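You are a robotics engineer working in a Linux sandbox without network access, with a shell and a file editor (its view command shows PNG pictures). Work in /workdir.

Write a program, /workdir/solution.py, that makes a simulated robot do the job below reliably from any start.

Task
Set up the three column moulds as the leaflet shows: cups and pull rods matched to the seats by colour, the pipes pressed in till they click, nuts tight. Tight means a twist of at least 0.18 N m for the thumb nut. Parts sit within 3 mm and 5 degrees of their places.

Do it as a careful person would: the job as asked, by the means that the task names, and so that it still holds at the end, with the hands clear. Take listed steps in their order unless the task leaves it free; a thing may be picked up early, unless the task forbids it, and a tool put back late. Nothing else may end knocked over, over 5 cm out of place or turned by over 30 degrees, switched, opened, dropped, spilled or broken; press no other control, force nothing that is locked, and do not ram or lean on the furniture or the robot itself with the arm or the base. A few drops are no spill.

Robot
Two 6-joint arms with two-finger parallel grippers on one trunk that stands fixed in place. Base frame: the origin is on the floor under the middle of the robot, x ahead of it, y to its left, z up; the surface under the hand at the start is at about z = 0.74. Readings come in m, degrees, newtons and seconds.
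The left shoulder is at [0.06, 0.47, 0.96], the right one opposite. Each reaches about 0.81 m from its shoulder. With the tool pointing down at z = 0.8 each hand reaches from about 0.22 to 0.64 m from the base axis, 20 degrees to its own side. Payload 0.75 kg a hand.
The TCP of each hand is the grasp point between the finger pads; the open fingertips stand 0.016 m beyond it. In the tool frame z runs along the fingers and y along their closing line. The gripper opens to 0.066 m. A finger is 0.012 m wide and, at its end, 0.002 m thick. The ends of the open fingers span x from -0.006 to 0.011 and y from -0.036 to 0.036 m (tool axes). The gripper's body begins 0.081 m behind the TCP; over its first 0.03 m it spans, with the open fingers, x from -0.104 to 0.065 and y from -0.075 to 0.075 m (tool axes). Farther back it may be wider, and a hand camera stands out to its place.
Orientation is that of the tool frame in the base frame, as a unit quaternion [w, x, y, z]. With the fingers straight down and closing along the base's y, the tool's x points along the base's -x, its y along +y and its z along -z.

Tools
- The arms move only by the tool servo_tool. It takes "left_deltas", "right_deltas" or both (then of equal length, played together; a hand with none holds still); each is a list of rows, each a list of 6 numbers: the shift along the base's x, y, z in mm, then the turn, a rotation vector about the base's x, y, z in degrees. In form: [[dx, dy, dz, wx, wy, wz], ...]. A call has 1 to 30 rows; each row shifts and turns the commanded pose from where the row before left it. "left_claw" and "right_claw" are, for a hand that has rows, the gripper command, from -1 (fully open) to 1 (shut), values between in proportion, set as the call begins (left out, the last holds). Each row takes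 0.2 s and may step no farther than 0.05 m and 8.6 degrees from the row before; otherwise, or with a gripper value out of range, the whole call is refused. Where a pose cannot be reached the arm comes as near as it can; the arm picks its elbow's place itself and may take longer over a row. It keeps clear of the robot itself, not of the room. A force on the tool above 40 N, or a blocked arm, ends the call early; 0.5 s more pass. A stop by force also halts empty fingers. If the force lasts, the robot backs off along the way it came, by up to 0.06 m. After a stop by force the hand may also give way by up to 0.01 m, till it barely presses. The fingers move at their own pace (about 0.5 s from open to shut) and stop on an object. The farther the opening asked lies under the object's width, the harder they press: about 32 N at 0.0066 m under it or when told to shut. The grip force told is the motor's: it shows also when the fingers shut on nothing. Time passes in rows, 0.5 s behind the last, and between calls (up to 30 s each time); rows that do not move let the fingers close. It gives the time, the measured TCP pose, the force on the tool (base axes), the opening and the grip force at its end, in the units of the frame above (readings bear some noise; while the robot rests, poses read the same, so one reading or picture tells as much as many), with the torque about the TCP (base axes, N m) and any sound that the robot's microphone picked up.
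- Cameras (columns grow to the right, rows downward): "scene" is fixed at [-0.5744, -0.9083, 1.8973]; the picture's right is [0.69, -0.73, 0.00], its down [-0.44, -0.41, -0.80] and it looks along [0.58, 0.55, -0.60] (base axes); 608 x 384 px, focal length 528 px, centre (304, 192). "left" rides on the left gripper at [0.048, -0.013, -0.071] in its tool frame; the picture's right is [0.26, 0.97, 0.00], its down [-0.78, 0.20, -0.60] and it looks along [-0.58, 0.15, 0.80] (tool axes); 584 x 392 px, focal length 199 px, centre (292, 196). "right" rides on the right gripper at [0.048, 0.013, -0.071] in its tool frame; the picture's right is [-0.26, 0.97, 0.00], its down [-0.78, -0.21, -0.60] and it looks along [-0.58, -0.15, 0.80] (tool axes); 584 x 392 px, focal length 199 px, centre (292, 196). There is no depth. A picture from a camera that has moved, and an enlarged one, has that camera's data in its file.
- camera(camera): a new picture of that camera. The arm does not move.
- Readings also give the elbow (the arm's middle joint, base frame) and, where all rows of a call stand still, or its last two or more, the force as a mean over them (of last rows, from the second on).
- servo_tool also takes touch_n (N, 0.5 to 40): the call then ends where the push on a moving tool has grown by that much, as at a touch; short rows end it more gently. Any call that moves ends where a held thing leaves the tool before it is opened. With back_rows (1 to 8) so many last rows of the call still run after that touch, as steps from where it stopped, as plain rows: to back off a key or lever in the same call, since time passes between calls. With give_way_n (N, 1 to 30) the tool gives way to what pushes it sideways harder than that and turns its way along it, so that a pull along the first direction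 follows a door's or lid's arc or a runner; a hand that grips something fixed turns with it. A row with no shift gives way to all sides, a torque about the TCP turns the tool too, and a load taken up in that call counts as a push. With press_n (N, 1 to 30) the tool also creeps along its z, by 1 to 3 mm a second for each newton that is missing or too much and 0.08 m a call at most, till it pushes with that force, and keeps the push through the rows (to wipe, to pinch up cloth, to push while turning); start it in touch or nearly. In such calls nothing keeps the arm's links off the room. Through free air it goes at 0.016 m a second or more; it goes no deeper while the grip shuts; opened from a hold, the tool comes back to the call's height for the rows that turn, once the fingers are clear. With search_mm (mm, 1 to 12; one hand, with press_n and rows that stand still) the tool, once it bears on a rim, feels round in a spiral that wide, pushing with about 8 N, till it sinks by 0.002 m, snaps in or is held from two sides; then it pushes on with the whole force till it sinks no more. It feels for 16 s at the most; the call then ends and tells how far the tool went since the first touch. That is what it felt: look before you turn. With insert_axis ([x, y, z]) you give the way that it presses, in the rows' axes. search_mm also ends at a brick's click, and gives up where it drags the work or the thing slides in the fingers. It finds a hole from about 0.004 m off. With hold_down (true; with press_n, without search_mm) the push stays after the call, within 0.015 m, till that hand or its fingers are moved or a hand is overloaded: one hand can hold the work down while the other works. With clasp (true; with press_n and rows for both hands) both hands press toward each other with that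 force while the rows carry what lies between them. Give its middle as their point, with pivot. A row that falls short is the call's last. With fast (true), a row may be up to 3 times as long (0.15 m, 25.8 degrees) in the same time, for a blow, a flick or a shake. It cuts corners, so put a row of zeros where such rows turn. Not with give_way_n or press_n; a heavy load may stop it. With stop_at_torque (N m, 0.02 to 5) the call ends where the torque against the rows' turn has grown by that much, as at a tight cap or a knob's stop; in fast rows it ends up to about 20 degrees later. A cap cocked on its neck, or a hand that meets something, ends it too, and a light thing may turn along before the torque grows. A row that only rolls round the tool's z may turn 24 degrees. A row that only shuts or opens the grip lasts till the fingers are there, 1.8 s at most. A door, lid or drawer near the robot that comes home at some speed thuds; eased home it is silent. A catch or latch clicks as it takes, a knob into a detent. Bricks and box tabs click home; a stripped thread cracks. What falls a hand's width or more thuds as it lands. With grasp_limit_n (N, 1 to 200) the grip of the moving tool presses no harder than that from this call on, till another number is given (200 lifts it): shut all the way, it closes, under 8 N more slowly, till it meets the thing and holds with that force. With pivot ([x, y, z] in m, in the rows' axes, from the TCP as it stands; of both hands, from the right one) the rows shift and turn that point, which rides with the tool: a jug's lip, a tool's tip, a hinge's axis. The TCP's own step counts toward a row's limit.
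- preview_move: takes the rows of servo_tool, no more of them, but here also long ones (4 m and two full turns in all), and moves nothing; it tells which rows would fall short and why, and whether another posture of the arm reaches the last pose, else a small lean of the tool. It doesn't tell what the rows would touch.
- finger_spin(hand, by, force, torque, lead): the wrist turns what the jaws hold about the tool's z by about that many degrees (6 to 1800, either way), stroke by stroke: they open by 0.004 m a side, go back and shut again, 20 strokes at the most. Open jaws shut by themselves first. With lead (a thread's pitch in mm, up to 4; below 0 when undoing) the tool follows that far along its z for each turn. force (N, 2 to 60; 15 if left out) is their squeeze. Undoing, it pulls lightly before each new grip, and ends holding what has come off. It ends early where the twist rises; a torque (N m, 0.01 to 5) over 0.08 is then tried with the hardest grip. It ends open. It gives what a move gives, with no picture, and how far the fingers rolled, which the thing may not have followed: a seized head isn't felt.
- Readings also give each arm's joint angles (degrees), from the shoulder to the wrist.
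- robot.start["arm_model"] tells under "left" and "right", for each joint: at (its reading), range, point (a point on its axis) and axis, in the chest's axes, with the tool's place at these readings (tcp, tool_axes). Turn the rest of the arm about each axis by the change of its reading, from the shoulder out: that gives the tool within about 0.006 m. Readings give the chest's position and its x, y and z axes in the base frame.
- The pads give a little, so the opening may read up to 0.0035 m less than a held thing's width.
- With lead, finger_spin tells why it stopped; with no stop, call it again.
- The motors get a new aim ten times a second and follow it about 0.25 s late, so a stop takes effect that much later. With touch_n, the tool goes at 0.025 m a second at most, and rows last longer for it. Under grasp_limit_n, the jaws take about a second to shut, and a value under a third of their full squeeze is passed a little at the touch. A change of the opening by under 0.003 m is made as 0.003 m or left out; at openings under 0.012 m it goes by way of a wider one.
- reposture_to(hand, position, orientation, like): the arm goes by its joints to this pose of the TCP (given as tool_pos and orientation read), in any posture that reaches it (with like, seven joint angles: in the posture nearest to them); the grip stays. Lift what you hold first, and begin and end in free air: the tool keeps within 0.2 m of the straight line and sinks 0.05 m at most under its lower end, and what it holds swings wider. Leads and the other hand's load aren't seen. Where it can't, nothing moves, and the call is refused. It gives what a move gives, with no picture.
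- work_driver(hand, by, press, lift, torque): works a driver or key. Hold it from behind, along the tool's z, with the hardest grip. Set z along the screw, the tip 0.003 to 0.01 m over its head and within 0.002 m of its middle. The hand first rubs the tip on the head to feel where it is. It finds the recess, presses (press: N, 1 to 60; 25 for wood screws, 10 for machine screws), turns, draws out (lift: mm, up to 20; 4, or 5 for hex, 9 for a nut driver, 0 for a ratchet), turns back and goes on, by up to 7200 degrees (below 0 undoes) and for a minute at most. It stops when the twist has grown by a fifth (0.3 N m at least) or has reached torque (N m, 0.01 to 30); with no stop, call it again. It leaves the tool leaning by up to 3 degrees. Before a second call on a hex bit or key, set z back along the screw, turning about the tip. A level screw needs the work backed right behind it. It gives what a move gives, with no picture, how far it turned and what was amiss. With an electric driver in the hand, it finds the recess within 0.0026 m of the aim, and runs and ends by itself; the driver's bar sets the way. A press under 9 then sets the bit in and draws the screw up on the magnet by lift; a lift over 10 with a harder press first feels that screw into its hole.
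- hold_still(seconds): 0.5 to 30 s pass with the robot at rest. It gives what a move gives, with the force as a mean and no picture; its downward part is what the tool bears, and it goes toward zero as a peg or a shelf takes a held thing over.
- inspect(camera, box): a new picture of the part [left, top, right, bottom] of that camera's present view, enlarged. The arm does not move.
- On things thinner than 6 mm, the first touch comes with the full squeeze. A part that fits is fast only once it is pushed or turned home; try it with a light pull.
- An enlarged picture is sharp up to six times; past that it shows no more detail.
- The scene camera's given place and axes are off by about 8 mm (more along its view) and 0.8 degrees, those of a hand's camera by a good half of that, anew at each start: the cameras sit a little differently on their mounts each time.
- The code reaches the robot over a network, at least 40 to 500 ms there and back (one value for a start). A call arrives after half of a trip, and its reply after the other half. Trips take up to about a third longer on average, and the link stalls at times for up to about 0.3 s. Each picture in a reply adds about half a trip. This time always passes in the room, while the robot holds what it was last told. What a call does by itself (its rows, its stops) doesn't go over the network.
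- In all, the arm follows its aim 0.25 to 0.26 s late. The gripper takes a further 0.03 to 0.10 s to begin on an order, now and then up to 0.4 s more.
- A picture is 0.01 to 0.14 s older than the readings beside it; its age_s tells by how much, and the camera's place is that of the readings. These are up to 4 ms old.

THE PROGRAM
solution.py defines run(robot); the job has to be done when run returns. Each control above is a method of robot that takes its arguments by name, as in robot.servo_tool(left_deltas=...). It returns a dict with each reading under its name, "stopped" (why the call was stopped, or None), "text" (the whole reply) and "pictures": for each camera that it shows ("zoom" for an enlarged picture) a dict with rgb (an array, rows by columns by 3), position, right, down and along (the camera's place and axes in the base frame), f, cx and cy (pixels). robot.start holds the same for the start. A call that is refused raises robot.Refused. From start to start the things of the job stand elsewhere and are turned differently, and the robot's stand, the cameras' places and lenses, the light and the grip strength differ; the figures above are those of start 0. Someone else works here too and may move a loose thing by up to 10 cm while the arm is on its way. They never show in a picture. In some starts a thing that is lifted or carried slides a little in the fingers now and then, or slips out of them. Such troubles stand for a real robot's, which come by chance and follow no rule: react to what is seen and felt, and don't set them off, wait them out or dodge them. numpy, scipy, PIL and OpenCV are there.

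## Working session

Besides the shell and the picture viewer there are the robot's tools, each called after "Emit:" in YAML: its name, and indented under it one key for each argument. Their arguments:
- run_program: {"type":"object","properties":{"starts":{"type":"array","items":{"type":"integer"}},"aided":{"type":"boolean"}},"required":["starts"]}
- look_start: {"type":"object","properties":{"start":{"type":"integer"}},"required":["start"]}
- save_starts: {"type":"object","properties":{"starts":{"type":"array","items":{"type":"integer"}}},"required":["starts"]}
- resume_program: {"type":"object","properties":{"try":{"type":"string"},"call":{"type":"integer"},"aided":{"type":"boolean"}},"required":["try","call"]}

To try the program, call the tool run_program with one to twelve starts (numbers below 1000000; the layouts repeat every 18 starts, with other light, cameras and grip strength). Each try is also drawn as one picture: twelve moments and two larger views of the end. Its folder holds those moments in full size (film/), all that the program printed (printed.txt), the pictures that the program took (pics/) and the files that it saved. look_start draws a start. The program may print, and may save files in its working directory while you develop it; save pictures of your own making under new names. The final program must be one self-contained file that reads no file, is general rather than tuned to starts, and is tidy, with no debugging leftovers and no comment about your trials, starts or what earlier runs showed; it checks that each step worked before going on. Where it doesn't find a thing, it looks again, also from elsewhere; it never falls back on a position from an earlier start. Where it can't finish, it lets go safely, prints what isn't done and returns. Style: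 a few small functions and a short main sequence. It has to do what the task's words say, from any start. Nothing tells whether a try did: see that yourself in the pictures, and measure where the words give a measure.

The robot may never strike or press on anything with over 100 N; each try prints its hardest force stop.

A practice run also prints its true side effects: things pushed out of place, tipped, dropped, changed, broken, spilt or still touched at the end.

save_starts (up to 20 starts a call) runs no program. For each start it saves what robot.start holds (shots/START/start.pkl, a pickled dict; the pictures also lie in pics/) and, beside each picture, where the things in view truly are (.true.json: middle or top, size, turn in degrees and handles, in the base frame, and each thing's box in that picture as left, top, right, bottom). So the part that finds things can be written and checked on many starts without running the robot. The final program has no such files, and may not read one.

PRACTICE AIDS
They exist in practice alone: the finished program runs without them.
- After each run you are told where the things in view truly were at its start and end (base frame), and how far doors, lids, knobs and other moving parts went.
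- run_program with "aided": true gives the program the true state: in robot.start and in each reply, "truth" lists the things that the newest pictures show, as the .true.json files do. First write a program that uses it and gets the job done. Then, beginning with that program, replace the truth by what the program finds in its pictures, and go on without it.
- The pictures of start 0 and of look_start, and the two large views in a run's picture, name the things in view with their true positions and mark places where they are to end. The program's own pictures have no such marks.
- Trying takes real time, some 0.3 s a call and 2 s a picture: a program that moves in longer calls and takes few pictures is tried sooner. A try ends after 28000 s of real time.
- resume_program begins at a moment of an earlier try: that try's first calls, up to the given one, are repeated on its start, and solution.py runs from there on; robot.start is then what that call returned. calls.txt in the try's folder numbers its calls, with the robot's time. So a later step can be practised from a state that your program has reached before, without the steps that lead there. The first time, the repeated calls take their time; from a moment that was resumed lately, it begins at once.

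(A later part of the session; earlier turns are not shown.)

```bash
cd /workdir; cat src/a_geom.py src/b_shape.py
```

```text
"""Sets up the three column moulds: cups, pipes, brace, thumb nuts, pull rods and collars.

Parts are found by fitting edge models to the hand cameras' pictures. One Kalman filter holds the
poses of all parts together with the errors of the arms and cameras, so every picture also
calibrates the robot. Lengths are in metres and angles in radians, but shapes are given in mm.
"""
import cv2
import numpy as np
from scipy.linalg import block_diag
from scipy.spatial import ConvexHull
from scipy.spatial.distance import cdist
from scipy.spatial.transform import Rotation

MM, DEG = 1e-3, np.pi / 180
X, Y, Z = 0, 1, 2
TABLE, TRAY = 0.740, 0.744
RNG = np.random.default_rng(0)
norm = np.linalg.norm


class Trouble(Exception):
    """A step did not work."""


# ---------------------------------------------------------------- poses

def pose(position=(0, 0, 0), axes=np.eye(3)):
    T = np.eye(4)
    T[:3, :3], T[:3, 3] = axes, position
    return T


def shift(x=0, y=0, z=0):
    return pose((x, y, z))


def turn(axis, angle):
    T, i, j = np.eye(4), (axis + 1) % 3, (axis + 2) % 3
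    T[i, i] = T[j, j] = np.cos(angle)
    T[j, i] = np.sin(angle)
    T[i, j] = -T[j, i]
    return T


def inv(T):
    return pose(-T[:3, 3] @ T[:3, :3], T[:3, :3].T)


def apply(T, points):
    return points @ T[:3, :3].T + T[:3, 3]


def from_twist(twist):
    return pose(twist[:3], cv2.Rodrigues(np.array(twist[3:], float))[0])


def to_twist(T):
    return np.r_[T[:3, 3], Rotation.from_matrix(T[:3, :3]).as_rotvec()]


def adjoint(T):
    A = np.zeros((6, 6))
    x, y, z = T[:3, 3]
    A[:3, :3] = A[3:, 3:] = T[:3, :3]
    A[:3, 3:] = np.array([[0, -z, y], [z, 0, -x], [-y, x, 0]]) @ T[:3, :3]
    return A


def spread(mm, deg):
    """Covariance of a pose from standard deviations, one for all three axes or one for each."""
    return np.diag(np.r_[np.full(3, MM) * mm, np.full(3, DEG) * deg] ** 2)


def about(T, cov):
    """A covariance that is given for a frame at pose T, as it holds for the origin."""
    return adjoint(T) @ cov @ adjoint(T).T


def tilt(T):
    return np.arccos(np.clip(T[Z, Z], -1, 1))


def heading(T):
    return np.arctan2(T[Y, X], T[X, X])


class Frame:
    """A pose relative to a parent frame, or to the room. All frames share one error covariance."""
    frames, cov = [], np.zeros((0, 0))

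    def __init__(self, parent, nominal, cov):
        self.parent, self.nominal, self.fix = parent, nominal, np.eye(4)
        self.slot = slice(len(Frame.cov), len(Frame.cov) + 6)
        Frame.frames.append(self)
        Frame.cov = block_diag(Frame.cov, cov)

    def pose(self):
        T = self.nominal @ self.fix
        return self.parent.pose() @ T if self.parent else T

    def jacobian(self, other):
        """How the errors of all frames show in this frame's pose as seen from the other."""
        J, back = np.zeros((6, len(Frame.cov))), inv(self.pose())
        for frame, sign in ((self, 1), (other, -1)):
            while frame:
                J[:, frame.slot] += sign * adjoint(back @ frame.pose())
                frame = frame.parent
        return J

    def loosen(self, cov, keep=1.0):
        """Adds uncertainty, and keeps only a share of the present error."""
        Frame.cov[self.slot] *= keep
        Frame.cov[:, self.slot] *= keep
        Frame.cov[self.slot, self.slot] += cov

    def put(self, parent, nominal, cov):
        self.parent, self.nominal, self.fix = parent, nominal, np.eye(4)
        self.loosen(cov, keep=0)

    @staticmethod
    def observe(J, change, before, after):
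        """Takes in a fit that moved these relative poses by `change` and narrowed their covariance."""
        gain = Frame.cov @ J.T @ np.linalg.inv(before)
        narrowing, errors = gain @ (before - after) @ gain.T, gain @ change
        Frame.cov = Frame.cov - (narrowing + narrowing.T) / 2
        for frame in Frame.frames:
            frame.fix = frame.fix @ from_twist(errors[frame.slot])


# ---------------------------------------------------------------- shapes

# The look of each material, and of an average background: log brightness, log R/G, log G/B.
MATERIALS = dict(background=(0, -.2, 0), unknown=(0, 0, 0), finger=(-1, 0, 0), wood=(0, .3, .35),
                 steel=(0, .1, 0), wire=(-.3, .1, 0), white=(.4, 0, 0), black=(-.6, 0, 0), glossy=(-.18, .1, -.17),
                 pink=(0, .6, -.2), yellow=(0, .3, .9), blue=(0, -.45, -.4))
CONTRAST = np.array(list(MATERIALS.values()))
BACKGROUND, UNKNOWN, FINGER, WOOD, RINGS, FAR = 0, 1, 2, 3, 9, 9.0


def segment(a, b, step):
    length = norm(b - a)
    n = max(2, int(length / step))
    return a + np.outer((np.arange(n) + .5) / n, b - a), np.tile((b - a) / length, (n, 1))


class Lathe:
    """A solid of revolution about z, from (radius, z) corners that run up its outer side."""

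    def __init__(self, material, profile, x=0, y=0):
        self.material = list(MATERIALS).index(material)
        self.profile, self.origin = np.array(profile) * MM, np.array([x, y, 0]) * MM
        r, z = self.profile.T
        self.centre = self.origin + [0, 0, (z.min() + z.max()) / 2]
        self.half = np.array([r.max(), np.ptp(z) / 2])
        self.radius = norm(self.half)

    def edges(self, eye, step):
        """Points and tangents of the corner circles, and of the outline as seen from the eye."""
        eye = eye - self.origin
        for r, z in np.unique(self.profile[self.profile[:, 0] > 0], axis=0):
            a = np.linspace(0, 2 * np.pi, max(12, int(2 * np.pi * r / step)), endpoint=False)
            cos, sin = np.cos(a), np.sin(a)
            yield self.origin + np.c_[r * cos, r * sin, 0 * a + z], np.c_[-sin, cos, 0 * a]
        for (r0, z0), (r1, z1) in zip(self.profile, self.profile[1:]):
            cos = (r0 + (r1 - r0) / (z1 - z0) * (eye[Z] - z0)) / norm(eye[:2]) if z1 > z0 else 1
            for side in (-1, 1) if abs(cos) < 1 else ():
                a = np.arctan2(eye[Y], eye[X]) + side * np.arccos(cos)
                ends = [self.origin + [r * np.cos(a), r * np.sin(a), z] for r, z in ((r0, z0), (r1, z1))]
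                yield segment(*ends, step)

    def cast(self, eye, rays):
        """Where each ray first hits, in ray lengths, and the z part of the normal there."""
        eye, (dx, dy, dz) = eye - self.origin, rays.T
        (r0, z0), (r1, z1) = self.profile[:-1].T[..., None], self.profile[1:].T[..., None]
        flat = z0 == z1
        slope = (r1 - r0) / np.where(flat, 1, z1 - z0)
        r = r0 + slope * (eye[Z] - z0)
        a = dx * dx + dy * dy - (slope * dz) ** 2
        b = dx * eye[X] + dy * eye[Y] - slope * r * dz
        root = np.sqrt(b * b - a * (eye[:2] @ eye[:2] - r * r))
        t = np.where(flat, (z0 - eye[Z]) / dz, (-b - np.sign(z1 - z0) * root) / a)
        r, z = np.hypot(eye[X] + t * dx, eye[Y] + t * dy), eye[Z] + t * dz
        t = np.where((np.where(flat, (r - r0) * (r - r1), (z - z0) * (z - z1)) < 0) & (t > 0), t, FAR)
        return t.min(0), ((r0 - r1) / np.hypot(r1 - r0, z1 - z0))[t.argmin(0), 0]

    def distance(self, points):
        d = points - self.centre
        return np.maximum(np.hypot(d[:, X], d[:, Y]) - self.half[0], abs(d[:, Z]) - self.half[1])


class Hull:
    """A convex solid, with (x, radius) holes along z."""

    def __init__(self, material, corners, holes=()):
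        self.material = list(MATERIALS).index(material)
        self.corners, self.holes = np.array(corners) * MM, np.reshape(holes, (-1, 2)) * MM
        self.centre = self.corners.mean(0)
        self.radius = norm(self.corners - self.centre, axis=1).max()
        self.planes = np.unique(ConvexHull(self.corners).equations.round(7), axis=0)
        on = abs(self.corners @ self.planes[:, :3].T + self.planes[:, 3]) < 1e-5
        self.lines = [(i, j) for i in range(len(on)) for j in range(i) if (on[i] & on[j]).sum() > 1]

    def edges(self, eye, step):
        for i, j in self.lines:
            yield segment(self.corners[i], self.corners[j], step)

    def cast(self, eye, rays):
        along = self.planes[:, :3] @ rays.T
        t = -(self.planes @ np.r_[eye, 1])[:, None] / along
        entries = np.where(along < 0, t, -FAR)
        near = entries.max(0)
        hit = (near > 0) & (near < np.where(along > 0, t, FAR).min(0))
        for x, r in self.holes:
            hit &= np.hypot(eye[X] + near * rays[:, X] - x, eye[Y] + near * rays[:, Y]) > r
        return np.where(hit, near, FAR), self.planes[entries.argmax(0), Z]

    def distance(self, points):
        return (points @ self.planes[:, :3].T + self.planes[:, 3]).max(1)


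def box(xs, ys, zs):
    return [(x, y, z) for x in xs for y in ys for z in zs]


SEAT_X = dict(pink=-72, yellow=0, blue=72)
POST_X, ROW_Y = (-137, 137), 3
BOARD_TOP, SEAT_FLOOR, RING_TOP, SHOULDER, STUD_TOP = 23, 24.5, 31, 105, 127
CUP_FLOOR, PIPE_STOP, CUP_HEIGHT, PIPE_LENGTH, ROD_LENGTH = 2.2, 3.7, 24, 120, 178
BRACE_THICK, SPIGOT, PITCH = 10, 10, 1


def shape(kind, colour):
    if kind == "base":
        ring = [(30.9, BOARD_TOP), (30.9, RING_TOP), (27.6, RING_TOP), (27.6, BOARD_TOP)]
        post = [(7, BOARD_TOP), (7, SHOULDER), (3, SHOULDER), (3, STUD_TOP), (0, STUD_TOP)]
        return ([Hull("wood", box((-155, 155), (-55, 55), (3.3, BOARD_TOP)))]
                + [Lathe(name, ring, x, ROW_Y) for name, x in SEAT_X.items()]
                + [Lathe("steel", post, x, ROW_Y) for x in POST_X])
    if kind == "brace":
        holes = [(x, 23) for x in SEAT_X.values()] + [(x, 3.3) for x in POST_X]
        return ([Hull("wood", box((-150, 150), (-29, 29), (0, BRACE_THICK)), holes)]
                + [Lathe("wood", [(r, BRACE_THICK), (r, 0)], x) for x, r in holes])
    if kind == "nut":
        octagon = [(14.4 * np.cos(a), 14.4 * np.sin(a), z) for a in np.arange(22.5, 360, 45) * DEG for z in (6, 18)]
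        return [Hull("glossy", octagon, [(0, 2.8)]), Lathe("glossy", [(2.8, 18), (2.8, 0), (9, 0), (9, 6)])]
    if kind == "rod":
        return [Lathe(colour, [(0, 0), (18, 0), (18, 5), (0, 5)]), Lathe("wire", [(1.75, 5), (1.75, 158)]),
                Lathe(colour, [(0, 158), (7.5, 158), (7.5, ROD_LENGTH), (0, ROD_LENGTH)])]
    if kind == "pipe":
        dim_bore = Lathe("unknown", [(0, 12), (19.9, 12), (19.9, PIPE_LENGTH - 12), (0, PIPE_LENGTH - 12)])
        return [Lathe(colour, [(20, 0), (22, 0), (22, PIPE_LENGTH), (20, PIPE_LENGTH), (20, 0)]), dim_bore]
    profiles = dict(
        cup=[(0, 0), (25.6, 0), (25.6, CUP_HEIGHT), (23.6, CUP_HEIGHT), (23.6, CUP_FLOOR), (0, CUP_FLOOR)],
        collar=[(14.7, 0), (17.5, 0), (17.5, SPIGOT), (23.8, SPIGOT), (28, 18), (28, 34), (24.8, 34),
                (24.8, 20), (14.7, 9.6), (14.7, 0)])
    return [Lathe(colour, profiles[kind])]


BODY = Hull("unknown", box((-104, 65), (-30, 30), (-81, -240)) + box((-35, 35), (-75, 75), (-81, -240)))


def hand_shape(opening):
    """A hand in the tool frame: the fingertips, whose outline is known, and masks for the rest."""
    tip = box((-1.4, 8.3), (0, 2.2), [16]) + box((-16.8, 17.7), (4.1, 20), [-28])
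    rest = box((-12, 19), (2, 20), [-13]) + box((-20, 33), (2, 34), [-36]) + box((-30, 26), (4, 44), [-80])
    return [Hull(material, [(x, side * (y + opening / MM / 2), z) for x, y, z in corners])
            for material, corners in (("finger", tip), ("unknown", rest)) for side in (-1, 1)] + [BODY]
```

```bash
cd /workdir; cat src/c_vision.py
```

```text
# ---------------------------------------------------------------- vision

SWELL, GRAIN = .3, 1.2
SEEN, FOUND, SURE = .35, .47, .65
LEEWAYS = ((3, .72), (10, .55))


def sample(image, pixels):
    return cv2.remap(image, pixels.astype(np.float32), None, cv2.INTER_LINEAR)


class View:
    """A picture, with the frame of the camera that took it and the things that it may show."""

    def __init__(self, picture, camera, things):
        self.camera, self.things = camera, things
        self.f, self.centre = picture["f"], np.array([picture["cx"], picture["cy"]]) - .5
        self.size = np.array(picture["rgb"].shape[1::-1])
        self.rgb = cv2.GaussianBlur(picture["rgb"].astype(np.float32), (0, 0), .6)
        r, g, b = np.moveaxis(np.log(self.rgb + 10), 2, 0)
        self.tone = np.dstack([(r + g + b) / 3, r - g, g - b])
        self.gradients = {}

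    def project(self, points):
        return points[..., :2] / np.maximum(points[..., 2:], 5 * MM) * self.f + self.centre

    def normals(self, T, points, tangents):
        along = self.project(apply(T, points + 1e-5 * tangents)) - self.project(apply(T, points))
        return along[:, ::-1] * [-1, 1] / (norm(along, axis=1)[:, None] + 1e-12)

    def shows(self, points):
        pixels = self.project(points)
        return (points[..., Z] > 20 * MM) & ((pixels > 5) & (pixels < self.size - 6)).all(-1)

    def gradient(self, blur):
        if blur not in self.gradients:
            tone = cv2.GaussianBlur(self.tone, (0, 0), blur) * (2.5 * blur)
            self.gradients[blur] = np.gradient(tone, axis=1), np.gradient(tone, axis=0)
        return self.gradients[blur]

    def scene(self, without):
        back = inv(self.camera.pose())
        return [(thing, back @ thing.pose()) for thing in self.things if thing.known and thing is not without]

    def cast(self, scene, rays):
        """For each ray, the length, material and upward slope of what it meets in the scene."""
        depth, material, slope = np.full(len(rays), FAR), np.zeros(len(rays), int), np.zeros(len(rays))
        units, up = rays / norm(rays, axis=1)[:, None], self.camera.pose()[Z, :3]
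        for thing, T in scene:
            for solid in thing.solids:
                centre = apply(T, solid.centre)
                gap = centre @ centre - solid.radius ** 2
                near = np.flatnonzero(units @ centre > (np.sqrt(gap) if gap > 0 else -FAR))
                if len(near):
                    with np.errstate(all="ignore"):
                        t, normal = solid.cast(inv(T)[:3, 3], rays[near] @ T[:3, :3])
                    first = t < depth[near]
                    hit = near[first]
                    depth[hit], material[hit] = t[first], solid.material
                    slope[hit] = normal[first] * (up @ T[:3, Z]) * (solid.material != FINGER)
        return depth, material, slope

    def showing(self, materials):
        """A mask of the pixels where one of these materials is expected."""
        u, v = np.meshgrid(*((np.arange(2, size, 4) - centre) / self.f for size, centre in zip(self.size, self.centre)))
        material = self.cast(self.scene(None), np.c_[u.ravel(), v.ravel(), np.ones(u.size)])[1]
        mask = np.isin(material, materials).astype(np.float32).reshape(u.shape)
        return cv2.resize(mask, self.size.tolist())[..., None]


def agreement(gradients, pixels, normals, contrast):
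    """For each set of pixels, how well the picture's edges there agree with the expected ones."""
    steps = sum(np.einsum("mnk,nk->mn", sample(gradient, pixels), contrast * normal[:, None])
                for gradient, normal in zip(gradients, normals.T))
    return np.tanh(1.5 * steps).mean(1)


class Outline:
    """Points on the edges of a thing at pose T that a view shows, or would show if nothing were in the way.
    Details finer than `grain` are left out."""

    def __init__(self, view, thing, T, alone=False, grain=.3 * MM):
        self.view, self.T, eye = view, T, inv(T)[:3, 3]
        step = max(.7 * MM, 4 * norm(eye) / view.f)
        edges = [edge for solid in thing.solids if solid.material != UNKNOWN for edge in solid.edges(eye, step)]
        local, tangents = (np.concatenate(column) for column in zip(*edges))
        shown = view.shows(apply(T, local)) | alone
        local, tangents = local[shown], tangents[shown]
        points, normals = apply(T, local), view.normals(T, local, tangents)
        aside = np.c_[normals, 0 * normals[:, 0]] * grain / 2
        hits = view.cast([(thing, T)] + ([] if alone else view.scene(thing)), np.r_[points - aside, points + aside])
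        depth, material, slope = (hit.reshape(2, -1) for hit in hits)
        contrast = CONTRAST[material[1]] - CONTRAST[material[0]]
        contrast[:, 0] += .35 * (material[0] == material[1]) * (slope[1] - slope[0])
        keep = ((depth.max(0) > 1 - MM / points[:, Z]) & (norm(contrast, axis=1) > .15)
                & (material != UNKNOWN).all(0))
        self.local, self.tangents, self.normals = local[keep], tangents[keep], normals[keep]
        points, contrast = points[keep], contrast[keep]
        self.outward = np.clip(20 * (depth[1] - depth[0]), -1, 1)[keep]
        self.count, self.pixels = len(points), view.project(points)
        self.contrast = contrast / (contrast ** 2).sum(1)[:, None]
        self.scale = view.f / points[:, Z]
        J = (T[:2, :3] - (points[:, :2] / points[:, 2:])[..., None] * T[Z, :3]) * self.scale[:, None, None]
        self.J = np.concatenate([J, np.cross(self.local[:, None], J)], 2)

    def width(self, root):
        """How many pixels it moves under motions of this spread."""
        return np.sqrt(((self.J @ root) ** 2).sum((1, 2)).mean())

    def score(self, guesses, root, step):
        """How well the picture shows it after each of the motions `root @ guess`, which lie `step` apart."""
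        blur = 2 ** np.clip(np.round(np.log2(self.width(root) * step / 4)), 0, 3)
        some = slice(None, None, self.count // 120 + 1)
        moves = guesses @ (self.J[some].reshape(-1, 6) @ root).T
        pixels = self.pixels[some] + moves.reshape(len(guesses), -1, 2)
        return agreement(self.view.gradient(blur), pixels, self.normals[some], self.contrast[some])

    def match(self, reach):
        """For each point, how many pixels off the nearest fitting edge lies, and how well it fits."""
        offsets, along = np.arange(-reach - 2, reach + 2.01, .5), self.normals[:, None, ::-1] * [-1, 1]
        line = self.pixels[:, None] + offsets[:, None] * self.normals[:, None]
        rgb, tone = (sum(sample(image, np.clip(line + k * along, 0, self.view.size - 1)) for k in (-1, 0, 1)) / 3
                     for image in (self.view.rgb, self.view.tone))
        steep, offsets = norm(rgb[:, 3:-1] - rgb[:, 1:-3], axis=2), offsets[3:-3]
        before, here, after = steep[:, :-2], steep[:, 1:-1], steep[:, 2:]
        likeness = ((tone[:, 6:] - tone[:, :-6]) * self.contrast[:, None]).sum(2)
        weight = np.clip(2 * likeness, 0, 1) * (here >= before) * (here > after)
        offsets = offsets + np.clip((before - after) / np.minimum(before - 2 * here + after, -1e-6), -1, 1) / 4
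        best = np.arange(self.count), (weight * np.exp(-(offsets / reach) ** 2)).argmax(1)
        return offsets[best], weight[best]


class Fit:
    """The pose of a thing in one or two views. Its quality is the share of the outline that was found."""

    def __init__(self, views, thing, within=None):
        self.thing, self.quality = thing, 0.0
        outlines = [Outline(view, thing, inv(view.camera.pose()) @ thing.pose()) for view in views]
        self.outlines = [outline for outline in outlines if outline.count >= 12]
        self.count = sum(outline.count for outline in self.outlines)
        if not self.count:
            return
        starts = [inv(outline.T) for outline in self.outlines]
        self.J = np.concatenate([thing.jacobian(outline.view.camera) for outline in self.outlines])
        self.before = self.J @ Frame.cov @ self.J.T + block_diag(*[spread(.15, .1)] * len(starts))
        prior, self.change = np.linalg.inv(self.before), np.zeros(len(self.J))
        area = self.before if within is None else np.linalg.inv(prior + np.linalg.inv(within))
        for share, reach in ((1, 0), (1 / 16, 0), (0, 3), (0, 2), (0, 1.5)):
            if min(outline.count for outline in self.outlines) < 6:
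                return
            steps, found = (self.search(area * share), 0) if share else self.solve(reach, prior)
            poses = [outline.T @ from_twist(step) for outline, step in zip(self.outlines, steps.reshape(-1, 6))]
            self.change = np.concatenate([to_twist(start @ T) for start, T in zip(starts, poses)])
            if reach != 1.5 and steps.any():
                self.outlines = [Outline(outline.view, thing, T) for outline, T in zip(self.outlines, poses)]
        self.quality = found

    def search(self, cov, swarm=400):
        """The best small motion within the covariance, by a swarm of guesses that closes in."""
        root, n = np.linalg.cholesky(cov), len(cov)
        pairs = list(zip(self.outlines, root.reshape(-1, 6, n)))
        width = max(outline.width(rows) for outline, rows in pairs)
        guesses, step = np.r_[np.zeros((1, n)), RNG.normal(size=(2 * swarm, n)) * 1.2], 1.0
        while width * step > 1:
            score = np.average([outline.score(guesses, rows, step) for outline, rows in pairs], 0,
                               [min(outline.count, 75) for outline in self.outlines])
            best, step = guesses[np.argsort(.002 * (guesses ** 2).sum(1) - score)[:swarm // 20]], step * .6
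            jumps = RNG.normal(size=(swarm, n)) * RNG.uniform(.2, .9, (swarm, 1)) * step
            guesses = np.r_[best, np.repeat(best, 20, 0) + jumps]
        return root @ guesses[0]

    def solve(self, reach, prior):
        """Robust least squares on the nearest edges. Each view may show the outline a little too wide or narrow."""
        n, columns = len(prior), []
        for outline in self.outlines:
            noise = np.hypot(1, .3 * MM * outline.scale)
            offsets, weights = outline.match(reach * np.round(np.median(noise)))
            columns.append((np.einsum("nk,nkj->nj", outline.normals, outline.J) / noise[:, None],
                            (outline.outward / noise)[:, None], offsets / noise, weights,
                            np.full(outline.count, min(2, 150 / outline.count))))
        moves, swells, *rest = zip(*columns)
        J, (offsets, weights, worth) = np.c_[block_diag(*moves), block_diag(*swells)], map(np.concatenate, rest)
        prior, change = block_diag(prior, np.eye(n // 6) / SWELL ** 2), np.r_[self.change, np.zeros(n // 6)]
        step = np.zeros(len(prior))
        for _ in range(5):
            w = weights * worth / (1 + ((offsets - J @ step) * 2.5 / reach) ** 2) ** 2
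            cov = np.linalg.inv(J.T @ (J * w[:, None]) + prior)
            step = cov @ (J.T @ (w * offsets) - prior @ change)
        self.after = cov[:n, :n]
        crowding = np.concatenate([(cdist(outline.pixels, outline.pixels) < 4.5).sum(1) for outline in self.outlines])
        return step[:n], np.average(weights * (abs(offsets - J @ step) < .8), weights=worth / np.maximum(crowding, 2))

    def accept(self):
        Frame.observe(self.J, self.change, self.before, self.after)

    def pose(self):
        return self.thing.pose() @ from_twist(self.change[:6])

    def coverage(self):
        """The share of the thing's outline that nothing hides in the first view."""
        outline = self.outlines[0]
        return outline.count / Outline(outline.view, self.thing, outline.T, alone=True).count

    def merit(self):
        """The quality, less where the inside of the outline does not have the thing's colour."""
        material = self.thing.solids[0].material
        if not self.quality or material == WOOD:
            return self.quality
        outline, view, own = self.outlines[0], self.outlines[0].view, CONTRAST[material, 1:]
        ends = outline.pixels[RNG.integers(outline.count, size=(2, 600))]
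        pixels = ends[0] + RNG.uniform(size=(600, 1)) * (ends[1] - ends[0])
        rays = np.c_[(pixels - view.centre) / view.f, np.ones(600)]
        inside = view.cast([(self.thing, outline.T)] + view.scene(self.thing), rays)[1] == material
        hues, rgb = sample(view.tone, pixels[None])[0][inside, 1:], sample(view.rgb, pixels[None])[0][inside]
        if norm(own) > .3:
            share = 2.5 * (hues @ own / norm(own) > np.maximum(.2, .8 * norm(hues, axis=1))).sum()
        else:
            share = 1.15 * ((norm(hues, axis=1) < .17) | (np.ptp(rgb, axis=1) < 20)).sum()
        return self.quality * min(1, share / len(hues) if len(hues) else 1) ** 2


def track(views, thing, leeways=()):
    """Fits a known thing to these views, with more leeway if it seems to have moved, and takes the fit in."""
    fit = Fit(views, thing)
    for mm, enough in leeways:
        if fit.count > 25 and fit.quality < enough:
            before = Frame.cov.copy()
            thing.stir(mm)
            wider = Fit(views, thing)
            if wider.quality > max(fit.quality + .12, FOUND):
                fit = wider
            else:
                Frame.cov = before
    if fit.quality > SEEN:
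        fit.accept()
    return fit


def scan(view, mask, thing, rest, yaws, cell=.08):
    """Tries a thing in this resting pose all over the table. Gives the best scores with their poses."""
    back, step, found = inv(view.camera.pose()), (3.2 if len(yaws) == 1 else 7) * MM, []
    ticks = np.arange(-cell / 2, cell / 2, step) + step / 2
    offsets = np.array(box(ticks, ticks, [0]))
    for centre in box(np.arange(.26, .72, cell), np.arange(-.52, .56, cell), [0]):
        middle = apply(back, centre + rest[:3, 3])
        if view.shows(middle + offsets @ back[:3, :3].T).any():
            outline = Outline(view, thing, back @ pose(centre) @ rest, alone=True, grain=step * GRAIN)
            some = slice(None, None, outline.count // 70 + 1)
            blur = 2 ** np.clip(np.round(np.log2(.5 * step * view.f / middle[Z])), 0, 3)
            gradients = [gradient * mask for gradient in view.gradient(blur)]
            for yaw in yaws:
                T = pose(centre) @ turn(Z, yaw) @ rest
                pixels = view.project(apply(back @ T, outline.local[some]) + (offsets @ back[:3, :3].T)[:, None])
                normals = view.normals(back @ T, outline.local[some], outline.tangents[some])
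                scores = agreement(gradients, pixels, normals, outline.contrast[some])
                found.append((scores.max(), pose(offsets[scores.argmax()]) @ T))
    return sorted(found, key=lambda option: -option[0])
```

```bash
cd /workdir; cat src/d_arm.py src/e_plan.py
```

```text
# ---------------------------------------------------------------- arms

UPPER_ARM, FOREARM, HAND, FULL_OPENING = 0.30594, 0.3, 0.1997, 0.066
SHOULDERS = dict(left=np.array([.06, .47, .96]), right=np.array([.06, -.47, .96]))
JOINTS = ((Z, 0), (Y, 0), (Y, UPPER_ARM), (Z, FOREARM), (Y, 0), (Z, 0))
SAG = np.array([0, -.8, -.45, 0, -.25, 0]) * DEG
PLAY = np.array([.2, .6, .1, 0, 0, 0]) * DEG
STILL = [0.0] * 6
STIFFNESS = np.array([80, 240, 250, 25, 50, 15])


def links(q):
    return [shift(z=length) @ turn(axis, angle) for (axis, length), angle in zip(JOINTS, q)]


def forward(side, q):
    return np.linalg.multi_dot([pose(SHOULDERS[side]), *links(q), shift(z=HAND)])


def inverse(side, T):
    x, y, z = T[:3, 3] - HAND * T[:3, Z] - SHOULDERS[side]
    elbow = np.arccos(np.clip((x * x + y * y + z * z - UPPER_ARM ** 2 - FOREARM ** 2) / (2 * UPPER_ARM * FOREARM), -1, 1))
    swing = np.arctan2(y, x)
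    lift = np.arctan2(np.hypot(x, y), z) - np.arctan2(FOREARM * np.sin(elbow), UPPER_ARM + FOREARM * np.cos(elbow))
    W = (turn(Z, swing) @ turn(Y, lift + elbow)).T @ T
    return np.array([swing, lift, elbow, np.arctan2(W[Y, Z], W[X, Z]), np.arccos(np.clip(W[Z, Z], -1, 1)),
                     np.arctan2(W[Z, Y], -W[Z, X])])


def read_pose(reply, side):
    return pose(reply[side + "_tool_pos"], Rotation.from_quat(np.roll(reply[side + "_orientation"], -1)).as_matrix())


def camera_pose(picture):
    axes = np.c_[picture["right"], picture["down"], picture["along"]]
    return pose(picture["position"], Rotation.from_matrix(axes).as_matrix())


class Linkage:
    """The chain of frames from the shoulder to the tool, its camera and its fingers."""

    def __init__(self, start, side):
        self.side, self.opening = side, None
        self.chain = [Frame(None, pose(SHOULDERS[side]), spread(6, .7))]
        for (axis, _), deg in zip(JOINTS, (1, 1, 1, 2, 2, 2)):
            self.chain.append(Frame(self.chain[-1], np.eye(4), spread(.3, np.where(np.arange(3) == axis, deg, .05))))
        self.tool = Frame(self.chain[-1], shift(z=HAND), spread(.5, .12))
        mount = inv(read_pose(start, side)) @ camera_pose(start["pictures"][side])
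        self.camera = Frame(self.tool, mount, spread((3, 3, 6), .6))
        self.fingers = Frame(self.tool, np.eye(4), spread(.4, .4))
        self.fingers.known, self.fingers.kind = True, "fingers"
        self.q = inverse(side, read_pose(start, side))
        self.sense(read_pose(start, side), start[side + "_opening"])

    def sense(self, T, opening):
        """Takes in a read pose. The tool's small unmodelled error fades with the way gone."""
        q = inverse(self.side, T)
        keep = np.exp(-norm(q - self.q) / (25 * DEG))
        self.tool.loosen(spread(.5, .12) * (1 - keep ** 2), keep)
        self.tool.fix, self.q = from_twist(to_twist(self.tool.fix) * keep), q
        for frame, link in zip(self.chain[1:], links(q)):
            frame.nominal = link
        if self.opening is None or abs(opening - self.opening) > .15 * MM:
            self.opening, self.fingers.solids = opening, hand_shape(opening)

    def true_pose(self, q):
        nominal = [self.chain[0].nominal, *links(q), self.tool.nominal]
        return np.linalg.multi_dot([T @ frame.fix for T, frame in zip(nominal, self.chain + [self.tool])])

    def joints(self, T, rounds=3):
        """The joint readings at which the tool truly is at T."""
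        aim = T
        for _ in range(rounds):
            q = inverse(self.side, aim)
            aim = T @ inv(self.true_pose(q)) @ forward(self.side, q)
        return inverse(self.side, aim)


class Arm(Linkage):
    """Moves by joint angles, with each joint's command led by the friction it has to overcome."""

    def __init__(self, robot, side):
        super().__init__(robot.start, side)
        self.robot, self.held, self.reply, self.heard = robot, None, robot.start, ""
        self.command = self.q + SAG
        self.lens = {key: robot.start["pictures"][side][key] for key in ("f", "cx", "cy")}

    def rows_to(self, command):
        start, self.command = self.command, command
        for n in range(1, 200):
            poses = [forward(self.side, q) for q in np.linspace(start, command, n + 1)]
            rows = np.array([np.r_[(B - A)[:3, 3] / MM, to_twist(B @ inv(A))[3:] / DEG] for A, B in zip(poses, poses[1:])])
            if norm(rows[:, :3], axis=1).max() < 40 and norm(rows[:, 3:], axis=1).max() < 8:
                break
        return rows.tolist()

    def servo(self, rows, **options):
        self.reply = self.robot.servo_tool(**{self.side + "_deltas": rows}, **options)
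        self.sense(read_pose(self.reply, self.side), self.reply[self.side + "_opening"])
        self.heard += str(self.reply.get("heard") or "")

    def send(self, rows, opening=None):
        claw = {} if opening is None else {self.side + "_claw": float(1 - 2 * opening / FULL_OPENING)}
        for i in range(0, len(rows), 30):
            self.servo(rows[i:i + 30], **claw)
            if self.reply["stopped"]:
                self.command = self.q + SAG
                raise Trouble(f"the {self.side} arm was stopped: {self.reply['stopped']}")

    def follow(self, path, opening=None, wait=0, gently=True, touching=False):
        """Goes through joint readings. In free air the command's offset is learnt from the end pose."""
        rows, q, slack = [STILL] * wait, self.q, np.clip(self.command - self.q - SAG, -PLAY, PLAY)
        for goal in path:
            q, slack = goal, np.clip(slack + 5 * (goal - q), -PLAY, PLAY)
            rows += self.rows_to(q + SAG + slack)
        while gently and norm(rows[-1][:3]) + 3 * norm(rows[-1][3:]) > .12:
            rows += np.outer((.45, .55), rows.pop()).tolist()
        self.send(rows, opening)
        if not touching and not self.pressing():
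            self.command += (.6 if gently else 1) * (self.q + SAG + slack - self.command)

    def line(self, start, end, step):
        """Joint readings along a straight line between two true poses of the tool."""
        twist = to_twist(inv(start) @ end)
        n = int(max(norm(twist[:3]) / step, norm(twist[3:]) / (6 * DEG))) + 1
        return [self.joints(start @ from_twist(twist * (k + 1) / n)) for k in range(n)]

    def slide(self, T, step=8 * MM, **options):
        self.follow(self.line(self.tool.pose(), T, step), **options)

    def rise(self, z, step=8 * MM, **options):
        self.slide(shift(z=z) @ self.tool.pose(), step, **options)

    def rates(self, point):
        """How a point of the tool moves with each joint."""
        places = np.array([apply(self.true_pose(self.q + step), point) for step in np.eye(7, 6) * 1e-6])
        return (places[:6] - places[6]).T * 1e6

    def settle(self, T, point, across, below, above):
        """Corrects the pose until this point of the tool is where it belongs. The wrist does the fine work."""
        for tries in range(7):
            miss = apply(self.tool.pose(), point) - apply(T, point)
            twisted = norm(to_twist(inv(T) @ self.tool.pose())[3:])
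            rough = norm(miss[:2]) > 3 * MM or miss[Z] > above or twisted > 1.5 * DEG
            if self.pressing() and miss[Z] > -below:
                break
            if miss[Z] < -below or rough and tries < 4:
                self.follow([self.joints(T)])
            elif norm(miss[:2]) > across:
                nudge = np.linalg.solve(self.rates(point)[:2, 3:5], .85 * miss[:2])
                self.follow([self.q - np.r_[0, 0, 0, np.clip(nudge, -2 * DEG, 2 * DEG), 0]])
            else:
                break

    def push(self, q, point, force):
        """Sends the joints so far past q that this point of the tool presses straight down."""
        goal = q + SAG - force * self.rates(point)[Z] / STIFFNESS
        rows = [row for command in np.linspace(self.command, goal, 4)[1:] for row in self.rows_to(command)]
        self.send(rows + [STILL] * 2)

    def seek(self):
        """Presses down and feels round in a spiral till what it holds sinks."""
        self.servo([STILL] * 2, press_n=8, search_mm=4, insert_axis=[0, 0, -1])
        self.command = self.q + SAG

    def pressing(self, newtons=10):
        """Whether the tool bears on something, by more than the joints' friction can feign."""
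        return self.reply[self.side + "_force"][Z] > newtons

    def twist(self):
        """The torque about the tool's own axis."""
        return self.reply[self.side + "_torque"] @ self.tool.pose()[:3, Z]

    def grip(self, opening):
        self.send([STILL] * 3, opening)

    def holding(self):
        return self.held and self.opening > self.held.width / 2

    def photograph(self, points=None):
        """A picture from the hand's camera, enlarged to just show these points."""
        size = 2 * np.array([self.lens["cx"], self.lens["cy"]])
        zoom = 1
        if points is not None:
            x, y, z = apply(inv(self.camera.pose()), points).T
            pixels = np.clip(size / 2 + self.lens["f"] * np.c_[x, y] / np.maximum(z, MM)[:, None], 0, size)
            zoom = np.clip((size / (1.25 * np.ptp(pixels, axis=0) + 12)).min(), 1, 6)
        if zoom < 1.2:
            picture = self.robot.camera(camera=self.side)["pictures"][self.side]
        else:
            half = size / 2 / zoom
            centre = np.clip((pixels.min(0) + pixels.max(0)) / 2, half, size - half)
            area = np.r_[centre - half, centre + half].round().astype(int).tolist()
            picture = self.robot.inspect(camera=self.side, box=area)["pictures"]["zoom"]
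        self.sense(camera_pose(picture) @ inv(self.camera.nominal), self.opening)
        return picture


# ---------------------------------------------------------------- parts and planning

# For each kind: the width between the fingers, and the heights at which their pads take it from above and from below.
GRIPS = dict(cup=(51.2, 18, 9), pipe=(44, 108, 108), brace=(58, 9, 9), nut=(26.6, 16, 9), rod=(15, 168, 168),
             collar=(56, 27, 23))
# The tilts, in degrees, at which a part can come to rest.
TILTS = dict(cup=(0, 90, 180), pipe=(0, 90), nut=(0, 54, 90, 180), rod=(0, 93.6), collar=(0, 59, 90, 180))
PAD = np.array([3, 0, 9]) * MM
LOWEST = np.array([-100, -80, 18, -150, 22, -170]) * DEG
HIGHEST = np.array([120, 78, 150, 150, 121, 170]) * DEG


class Part(Frame):
    """A part, with its origin at its foot. `give` is how its pose may change for each mm that it is pushed."""

    def __init__(self, kind, colour):
        super().__init__(None, np.eye(4), spread(0, 0))
        self.kind, self.colour, self.solids = kind, colour, shape(kind, colour)
        self.name = f"{colour} {kind}" if colour in SEAT_X else kind
        self.known = self.upset = self.clicked = False
        self.home = self.goal = self.place = None
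        self.misses = []
        self.width, *self.grip_heights = np.array(GRIPS.get(kind, (0, 0, 0))) * MM
        self.cloud = np.concatenate([points for solid in self.solids
                                     for points, _ in solid.edges(np.array([1., 0, 0]), 15 * MM)])
        self.height, self.give = self.cloud[:, Z].max(), spread(0, 0)
        self.tried = np.zeros(2 * len(self.grips()))

    def middle(self):
        return apply(self.pose(), np.array([0, 0, self.height / 2]))

    def points(self):
        return apply(self.pose(), self.cloud)

    def flip(self):
        return shift(z=self.height) @ turn(X, np.pi)

    def rests(self):
        """The ways in which it may rest on a level surface, each with the headings that make a difference."""
        if self.kind in ("base", "brace"):
            return [(np.eye(4), np.arange(0, 360 if self.kind == "base" else 180, 5) * DEG)]
        yaws = np.arange(0, 180 if self.kind == "pipe" else 360, 9 if self.height > .1 else 20) * DEG
        poses = {deg: turn(X, deg * DEG) @ shift(z=-self.height / 2) for deg in TILTS[self.kind]}
        return [(shift(z=-apply(T, self.cloud)[:, Z].min()) @ T, yaws if deg % 180 else [0]) for deg, T in poses.items()]

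    def lay(self, T):
        """Assumes that it rests somewhere near T. Gives the covariance of a close search."""
        lift, slant = dict(base=(.3, .1), nut=(3, 10)).get(self.kind, (4, 5) if self.upset else (2.5, 1))
        level, swing = shift(z=self.height / 2) @ pose(axes=T[:3, :3].T), 15 if self.height < .1 else 4
        self.put(None, T, about(level, spread((50, 50, lift), (slant, slant, 20))))
        self.give = about(level, spread((1, 1, lift / 20), (slant / 10, slant / 10, .3 if self.kind == "base" else .7)))
        return about(level, spread((5, 5, 99), (99, 99, 4 if self.kind == "brace" else swing)))

    def hang(self, parent, T, give, mm):
        """Assumes that it is at T on this parent, to within so many mm."""
        self.put(parent, T, give * mm ** 2)
        self.give, self.known = give, True

    def lose(self):
        self.put(None, self.pose(), spread(0, 0))
        self.known, self.upset = False, True

    def miss(self):
        """Gives it up where it was thought to be."""
        self.misses.append((self.middle(), tilt(self.pose())))
        self.lose()

    def trust(self, middle, slant):
        """How far to believe a find: less where it was missed before in such a pose."""
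        return .85 ** sum(norm(middle - where) < .015 and abs(slant - how) < .4 for where, how in self.misses)

    def stir(self, mm):
        """Allows for its having been pushed by about this much, along with what it stands on."""
        self.loosen(self.give * mm ** 2)
        if isinstance(self.parent, Part):
            self.parent.stir(mm)

    def gape(self):
        return min(FULL_OPENING, self.width + 18 * MM)

    def spins(self):
        """The turns about its axis that leave it the same."""
        return np.arange(0, 360, dict(brace=180, nut=45).get(self.kind, 15)) * DEG

    def grips(self):
        """Poses of the tool on the part, with the lean of each."""
        most = dict(brace=72, pipe=96, rod=96).get(self.kind, 168)
        offsets = np.arange(-72, 73, 18) * MM if self.kind == "brace" else [0]
        return [(lean * DEG, shift(x, 0, self.grip_heights[abs(lean) > 90]) @ turn(Y, np.pi - lean * DEG) @ pose(-PAD))
                for lean in range(-most, most + 1, 12) for x in offsets]


class Place:
    """Where a part goes: a pose on the part at another place, or on the table.

    In mm over that pose: `entry` is the rim that the foot has to pass, `over` anything higher that is in
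    the way, and `slack` how high the part may stay. `play` is how far it may lie to the side.
    """

    def __init__(self, on, nominal, parts=(), entry=0, over=0, slack=0, play=2):
        self.on, self.nominal, self.parts, self.part = on, nominal, parts, None
        self.entry, self.over, self.slack, self.play = np.array([entry, max(entry, over), slack, play]) * MM
        self.spin, self.aside = 0, np.zeros(2)

    def pose(self):
        return self.on.part.pose() @ self.nominal if self.on else self.nominal

    def aim(self, arm, z, T=np.eye(4)):
        """The tool's pose that holds its part this high over the place."""
        return shift(*self.aside, z) @ self.pose() @ T @ turn(Z, self.spin) @ inv(arm.held.pose()) @ arm.tool.pose()

    def height(self, part):
        return (part.pose() - self.pose())[Z, 3]

    def distance(self, part):
        """How far the part's middle lies beside the place's axis."""
        return norm(apply(inv(self.pose()), part.middle())[:2])

    def holds(self, part, aside=10 * MM):
        upright = tilt(inv(self.pose()) @ part.pose()) < (10 if part.kind == "rod" else 5) * DEG
        return upright and self.distance(part) < aside and -5 * MM < self.height(part) < self.slack + 3 * MM

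    def tries(self, count):
        """Counts tries. The later ones are aimed a little to one side or another, since sight has its errors."""
        for k in range(count):
            self.aside = 1.4 * MM * (k > 0) * np.array([np.cos(2.4 * k), np.sin(2.4 * k)]) * min(1, k / 2)
            yield k


def hand_balls(opening):
    """The hand as balls (x, y, z, radius) in the tool frame."""
    d = np.linspace(0, 96, 13)
    xs = (-1.4 - .33 * d, 3.5 - .05 * d, np.minimum(8.3 + .21 * d + 14 * (d > 35), 32))
    ys = (opening / MM / 2 + .09 * d, opening / MM / 2 + 2.2 + .41 * d)
    fingers = [np.c_[x, side * y, 16 - d, 0 * d] for x in xs for y in ys for side in (-1, 1)]
    blocks = ((box((-20, 0, 20), np.linspace(-63, 63, 8), (-93, -118)), 13),
              (box(np.linspace(-92, 53, 9), (-15, 15), (-93, -122)), 13),
              (box([48], (-15, 0, 15), [-76]), 12), (box([0], [0], (-150, -175, -200)), 45))
    return np.concatenate(fingers + [np.c_[centres, np.full(len(centres), r)] for centres, r in blocks]) * MM


def strain(q):
    """How awkward a posture is: stretched, near the wrist's singularity or twisted."""
    if (q < LOWEST).any() or (q > HIGHEST).any():
        return np.inf
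    _, _, elbow, twist, bend, roll = q / DEG
    return (max(0, 45 - elbow) / 10) ** 2 + (max(0, 40 - bend) / 15) ** 2 + (twist / 60) ** 2 + (roll / 300) ** 2


class Room:
    """What the hands have to keep clear of."""

    def __init__(self, parts, without=None):
        self.solids = [(solid, inv(part.pose()), apply(part.pose(), solid.centre)) for part in parts
                       if part.known and part is not without or part.kind == "base" for solid in part.solids
                       if part.kind != "base" or solid.material < RINGS]
        self.back = max(parts[0].middle()[X], .45) + .15
        self.floor = np.clip(without.points()[:, Z].min(), TABLE, TRAY) if without else TRAY

    def clearance(self, arm, T, q, balls):
        elbow = apply(pose(SHOULDERS[arm.side]) @ turn(Z, q[0]) @ turn(Y, q[1]), np.array([0, 0, UPPER_ARM]))
        points = np.r_[apply(T, balls[:, :3]), np.linspace(T[:3, 3] - HAND * T[:3, Z], elbow, 8)]
        radii = np.r_[balls[:, 3], np.full(8, .04)]
        behind = self.back + .25 * (points[:, Z] - TABLE) - points[:, X] + np.maximum(0, abs(points[:, Y]) - .25)
        above = (points[:, Z] - radii).min() - self.floor
        gap = min(.04, min(above, 3 * above) + 8 * MM, (behind - radii).min())
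        low, high = (points - radii[:, None]).min(0), (points + radii[:, None]).max(0)
        for solid, back, centre in self.solids:
            if norm(centre - np.clip(centre, low, high)) - solid.radius < gap:
                gap = min(gap, (solid.distance(apply(back, points)) - radii).min())
        return gap

    def best_spin(self, arm, place, spins, grip, opening, rise):
        """The cost and the spin of the best way to hold this grip at a place and up to `rise` above."""
        options = []
        for spin in spins:
            T = place @ turn(Z, spin) @ grip
            if T[Z, Z] < -.2 and abs(T[Z, Y]) < .3 and abs(np.clip(q := inverse(arm.side, T), LOWEST, HIGHEST) - q).max() < .25:
                poses = [shift(z=z) @ T for z in (0, rise / 2, rise)]
                qs = [arm.joints(T, 1) for T in poses]
                options.append((max(map(strain, qs)) + 30 * T[Z, Y] ** 2 + T[Z, Z] + 1, spin, poses, qs))
        best, balls = (np.inf, None), hand_balls(opening) if options else None
        for cost, spin, poses, qs in sorted(options, key=lambda option: option[0]):
            if cost < best[0]:
                gap = min(self.clearance(arm, T, q, balls) for T, q in zip(poses, qs))
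                best = min(best, (cost + (max(0, 12 - gap / MM) / 4) ** 2 if gap > -2 * MM else np.inf, spin),
                           key=lambda option: option[0])
        return best

    def path(self, arm, goal, balls):
        """Joint readings that lead to the goal: straight, or up, across and down, or by a point drawn at random."""
        def gap(q):
            return self.clearance(arm, arm.true_pose(q), q, balls)

        def moved(q, way):
            T = pose(way) @ forward(arm.side, q)
            wrist = T[:3, 3] - HAND * T[:3, Z] - SHOULDERS[arm.side]
            T[:2, 3] -= wrist[:2] * max(0, 1 - np.sqrt(max(.01, .596 ** 2 - wrist[Z] ** 2)) / norm(wrist[:2]))
            return np.clip(inverse(arm.side, T), LOWEST, HIGHEST)

        def ways():
            heights = np.array([forward(arm.side, q)[Z, 3] for q in (arm.q, goal)])
            yield [goal]
            for rises in heights.max() + np.arange(0, .25, .03)[:, None] - heights:
                yield [moved(q, (0, 0, z)) for q, z in zip((arm.q, goal), rises)] + [goal]
            for _ in range(60):
                first, last = (moved(q, RNG.uniform((-.02, -.02, 0), (.01, .02, .12))) for q in (arm.q, goal))
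                yield [first, moved(first + RNG.uniform() * (last - first), RNG.uniform((-.2, -.05, -.03), (0, .05, .15))), last, goal]

        best, enough = (-np.inf, None), min(.025, gap(arm.q) - 3 * MM, gap(goal) - 3 * MM)
        for count, path in enumerate(ways()):
            least = np.inf
            for a, b in zip([arm.q] + path, path):
                for q in np.linspace(a, b, int(abs(b - a).max() / (3 * DEG)) + 2)[1:]:
                    least = min(least, gap(q)) if least > best[0] else least
            best = max(best, (least, path), key=lambda option: option[0])
            if best[0] >= min(enough, .025 if count < 9 else .015):
                break
        return best[1]
```

```bash
cd /workdir; cat src/y_dev.py src/y_scen.py; cat lg; cat vw; cat tmp/mk; cat tmp/st.py
```

```text
# ---- development only
import pickle, time, os, sys, builtins, traceback
np.set_printoptions(suppress=True, linewidth=200, precision=1)
LOG = SPY = None
def note(*words):
    global LOG
    LOG = LOG or open('log.txt', 'w')
    builtins.print(*[round(float(w), 2) if isinstance(w, float) else w for w in words], file=LOG, flush=True)
    if words[0] in ('released', 'lined up', 'down', 'in hand') and SPY and SPY.truth:
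        held = [a.held for a in SPY.bench.arms if a.held] or [sys._getframe(1).f_locals['part']]
        tell(held[0])
    if words[0] in ('nut at', 'tight at') and SPY.truth: tell(sys._getframe(1).f_locals['nut'], SPY.bench.base)
def print(*words):
    note('!!', *words); builtins.print(*words)
class Spy:
    def __init__(s, robot):
        s.r, s.start, s.Refused, s.n, s.truth = robot, robot.start, robot.Refused, 0, robot.start.get('truth')
        s.f = open('calls.pkl', 'wb'); s.bench = None; s.t = 0
    def __getattr__(s, name):
        def call(**k):
            r = getattr(s.r, name)(**k); s.n += 1; s.truth = r.get('truth', s.truth); s.t = r.get('t', s.t)
            side = k.get('hand') or ('left' if 'left_deltas' in k else 'right')
            arm = s.bench and s.bench.arms[side == 'right']
            pickle.dump(dict(n=s.n, name=name, k=k, r={a: b for a, b in r.items() if a not in ('pictures',)}, cmd=arm and arm.command, side=side), s.f); s.f.flush()
            if name not in ('camera', 'inspect'):
                extra = {a: b for a, b in r.items() if not a.startswith(('left_', 'right_', 'chest')) and b and a not in ('t', 'text', 'pictures', 'truth') and 'joints allow' not in a}
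                opts = {a: (len(b) if a.endswith('deltas') else round(b, 2) if isinstance(b, float) else b) for a, b in k.items()}
                note('   #%d t%.0f' % (s.n, r['t']), name if name != 'servo_tool' else '', opts, np.array(r[side + '_tool_pos']) * 1000, 'miss', '[%s]' % ' '.join('%.2f' % v for v in (inverse(side, read_pose(r, side)) - arm.goal) / DEG) if arm and hasattr(arm, 'goal') else '', 'F', r.get(side + '_mean force', r[side + '_force']), 'o', '%.1f' % (r[side + '_opening'] * 1000), extra or '')
            return r
        return call
def true_pose(t):
    return pose(t['centre']) @ turn(Z, t['yaw'] * DEG) @ turn(X, np.pi / 2 * (t['tilt'] > 80)) @ shift(z=-t['size'][2] / 2)
def truth_of(part):
    L = [t for t in SPY.truth or [] if part.kind in t['name'].split()[-1] and (part.colour not in SEAT_X or part.colour in t['name'])]
    return min(L, key=lambda t: norm(t['centre'] - part.middle())) if L else None
def tell(*parts):
    for p in parts:
        t = truth_of(p); tb = truth_of(SPY.bench.base)
        rel = (np.array(t['centre']) - tb['centre'] - p.middle() + SPY.bench.base.middle()) * 1000 if t and tb else ''
        note('     ~', p.name, 'tilt %.1f' % (tilt(p.pose()) / DEG), *(('true', np.array(t['centre']) * 1000, t['yaw'], t['tilt'], 'err', rel) if t else ()))
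_follow = Arm.follow
def follow(self, path, *a, **k):
    if len(path): self.goal = path[-1]
    return _follow(self, path, *a, **k)
Arm.follow = follow
_look = Bench.look
def look(self, arms, *a, **k):
    SPY.bench = self
    views, fits = _look(self, arms, *a, **k)
    F = [f for f in fits.values() if f.quality]
    note('   look #%d' % SPY.n, *[arm.side for arm in arms], ' '.join('%s:%.2f/%s(%.1f)' % (f.thing.kind[:3], f.quality, '+'.join(str(o.count) for o in f.outlines), norm(f.change[:3]) / MM) for f in F))
    for i, view in enumerate(views):
        im, n = np.ascontiguousarray(view.rgb.astype(np.uint8)[..., ::-1]), SPY.n + i + 1 - len(views)
        for f in F:
            for o in f.outlines:
                for u in o.pixels if o.view is view else []: cv2.circle(im, tuple(int(x * 16) for x in u), 8, (255, 0, 255) if f.quality > .35 else (0, 255, 255), -1, cv2.LINE_AA, 4)
        cv2.putText(im, '%d' % n, (5, 385), 0, .6, (0, 255, 255), 2); cv2.imwrite('v%04d.jpg' % n, im)
    return views, fits
Bench.look = look
_insist = insist
def insist(bench, step, *a):
    note('== %s %s call %d t %.0f cpu %.0f' % (step.__name__, a[0] and a[0].parts[0].name, SPY.n, SPY.t, time.process_time()))
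    return _insist(bench, step, *a)
_run = run
def run(robot):
    global SPY
    SPY = Spy(robot)
    pickle.dump({**robot.start, 'pictures': {k: {a: b for a, b in p.items() if a != 'rgb'} for k, p in robot.start['pictures'].items()}}, open('start.pkl', 'wb'))
    try: _run(SPY)
    except Exception: print(traceback.format_exc()[-900:])
    import resource; note('== end call %d t %.0f cpu %.0f mem %.0f' % (SPY.n, SPY.t, time.process_time(), resource.getrusage(0).ru_maxrss / 1000))
# ---- development only: rehearsals of the recovery steps
START = int(os.getcwd().split('start')[-1]) if 'start' in os.getcwd() else -1
DROPS = {55: ['rod'], 62: ['pipe', 'nut'], 69: ['cup', 'rod']}.get(START, [])
SKIP = [1] * (START == -7)
_travel = Bench.travel
def travel(self, arm, T, opening=None):
    if arm.held and arm.held.kind in DROPS and norm((T - arm.tool.pose())[:2, 3]) > .05 and sys._getframe(2).f_code.co_name == 'take_to':
        DROPS.remove(arm.held.kind); note('!! rehearsed drop', arm.held.name)
        _travel(self, arm, shift(*(T - arm.tool.pose())[:3, 3] * (.4, .4, .6)) @ arm.tool.pose())
        arm.grip(FULL_OPENING); arm.grip(0)
    return _travel(self, arm, T, opening)
Bench.travel = travel
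_press = press
def press(arm, point):
    if SKIP: SKIP.pop(); note('!! press left out'); return
    return _press(arm, point)
#!/bin/bash
grep -vE '^(t:|left_|right_|chest)' runs/$1/log.txt | sed -E "s/\{'left_deltas': /L/;s/\{'right_deltas': /R/;s/'(left|right)_claw'/c/;s/ miss \[[^]]*\]/${MISS:+&}/;s/  +/ /g;s/\[ /[/g" | cut -c1-${W:-200}
#!/usr/bin/env python3
import sys,cv2,numpy as np,glob
run=sys.argv[1]; ims=[]
for n in sys.argv[2:]:
    p=f'runs/{run}/v{int(n):04d}.jpg' if n.isdigit() else glob.glob(f'runs/{run}/{n}')[0]
    ims.append(cv2.resize(cv2.imread(p),(584,392)))
c=2 if len(ims) in (2,4) else min(3,len(ims))
while len(ims)%c: ims.append(ims[0]*0)
cv2.imwrite('tmp/a.png',np.vstack([np.hstack(ims[i:i+c]) for i in range(0,len(ims),c)]))
#!/bin/bash
cd /workdir; ./build y_dev.py && (timeout 550 python3 tmp/mock.py 0 1 2 3 4 5 6 7 8 2>&1 | cut -c1-330 | head -20 > tmp/o1 & timeout 550 python3 tmp/mock.py 9 10 11 12 13 14 15 16 17 2>&1 | cut -c1-330| head -20 > tmp/o2; wait; cat tmp/o1 tmp/o2)
import sys,re,glob
for d in sorted(glob.glob(f'/workdir/runs/{sys.argv[1]}_start*'),key=lambda s:int(s.split('start')[1])):
    out=[];cur=None
    for l in open(d+'/log.txt'):
        if l.startswith('== put'):
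            w=l.split();cur=[w[2][0]+w[3][:3] if w[3]!='call' else w[2][:3],''];out.append(cur)
        elif cur is None: continue
        elif l.startswith('fetch'):
            m=re.search(r"\('(\w)\w+', (-?\d+)\)",l);cur[1]+=' '+m[1]+m[2]+('R' if 'relay' in l else '')+':'
        elif l.startswith('lined up'): cur[1]+='.'
        elif l.startswith('down'): cur[1]+='d'
        elif l.startswith('!!'): cur[1]+='!'
    print(d.split('start')[1],' |'.join(a+b for a,b in out))
```

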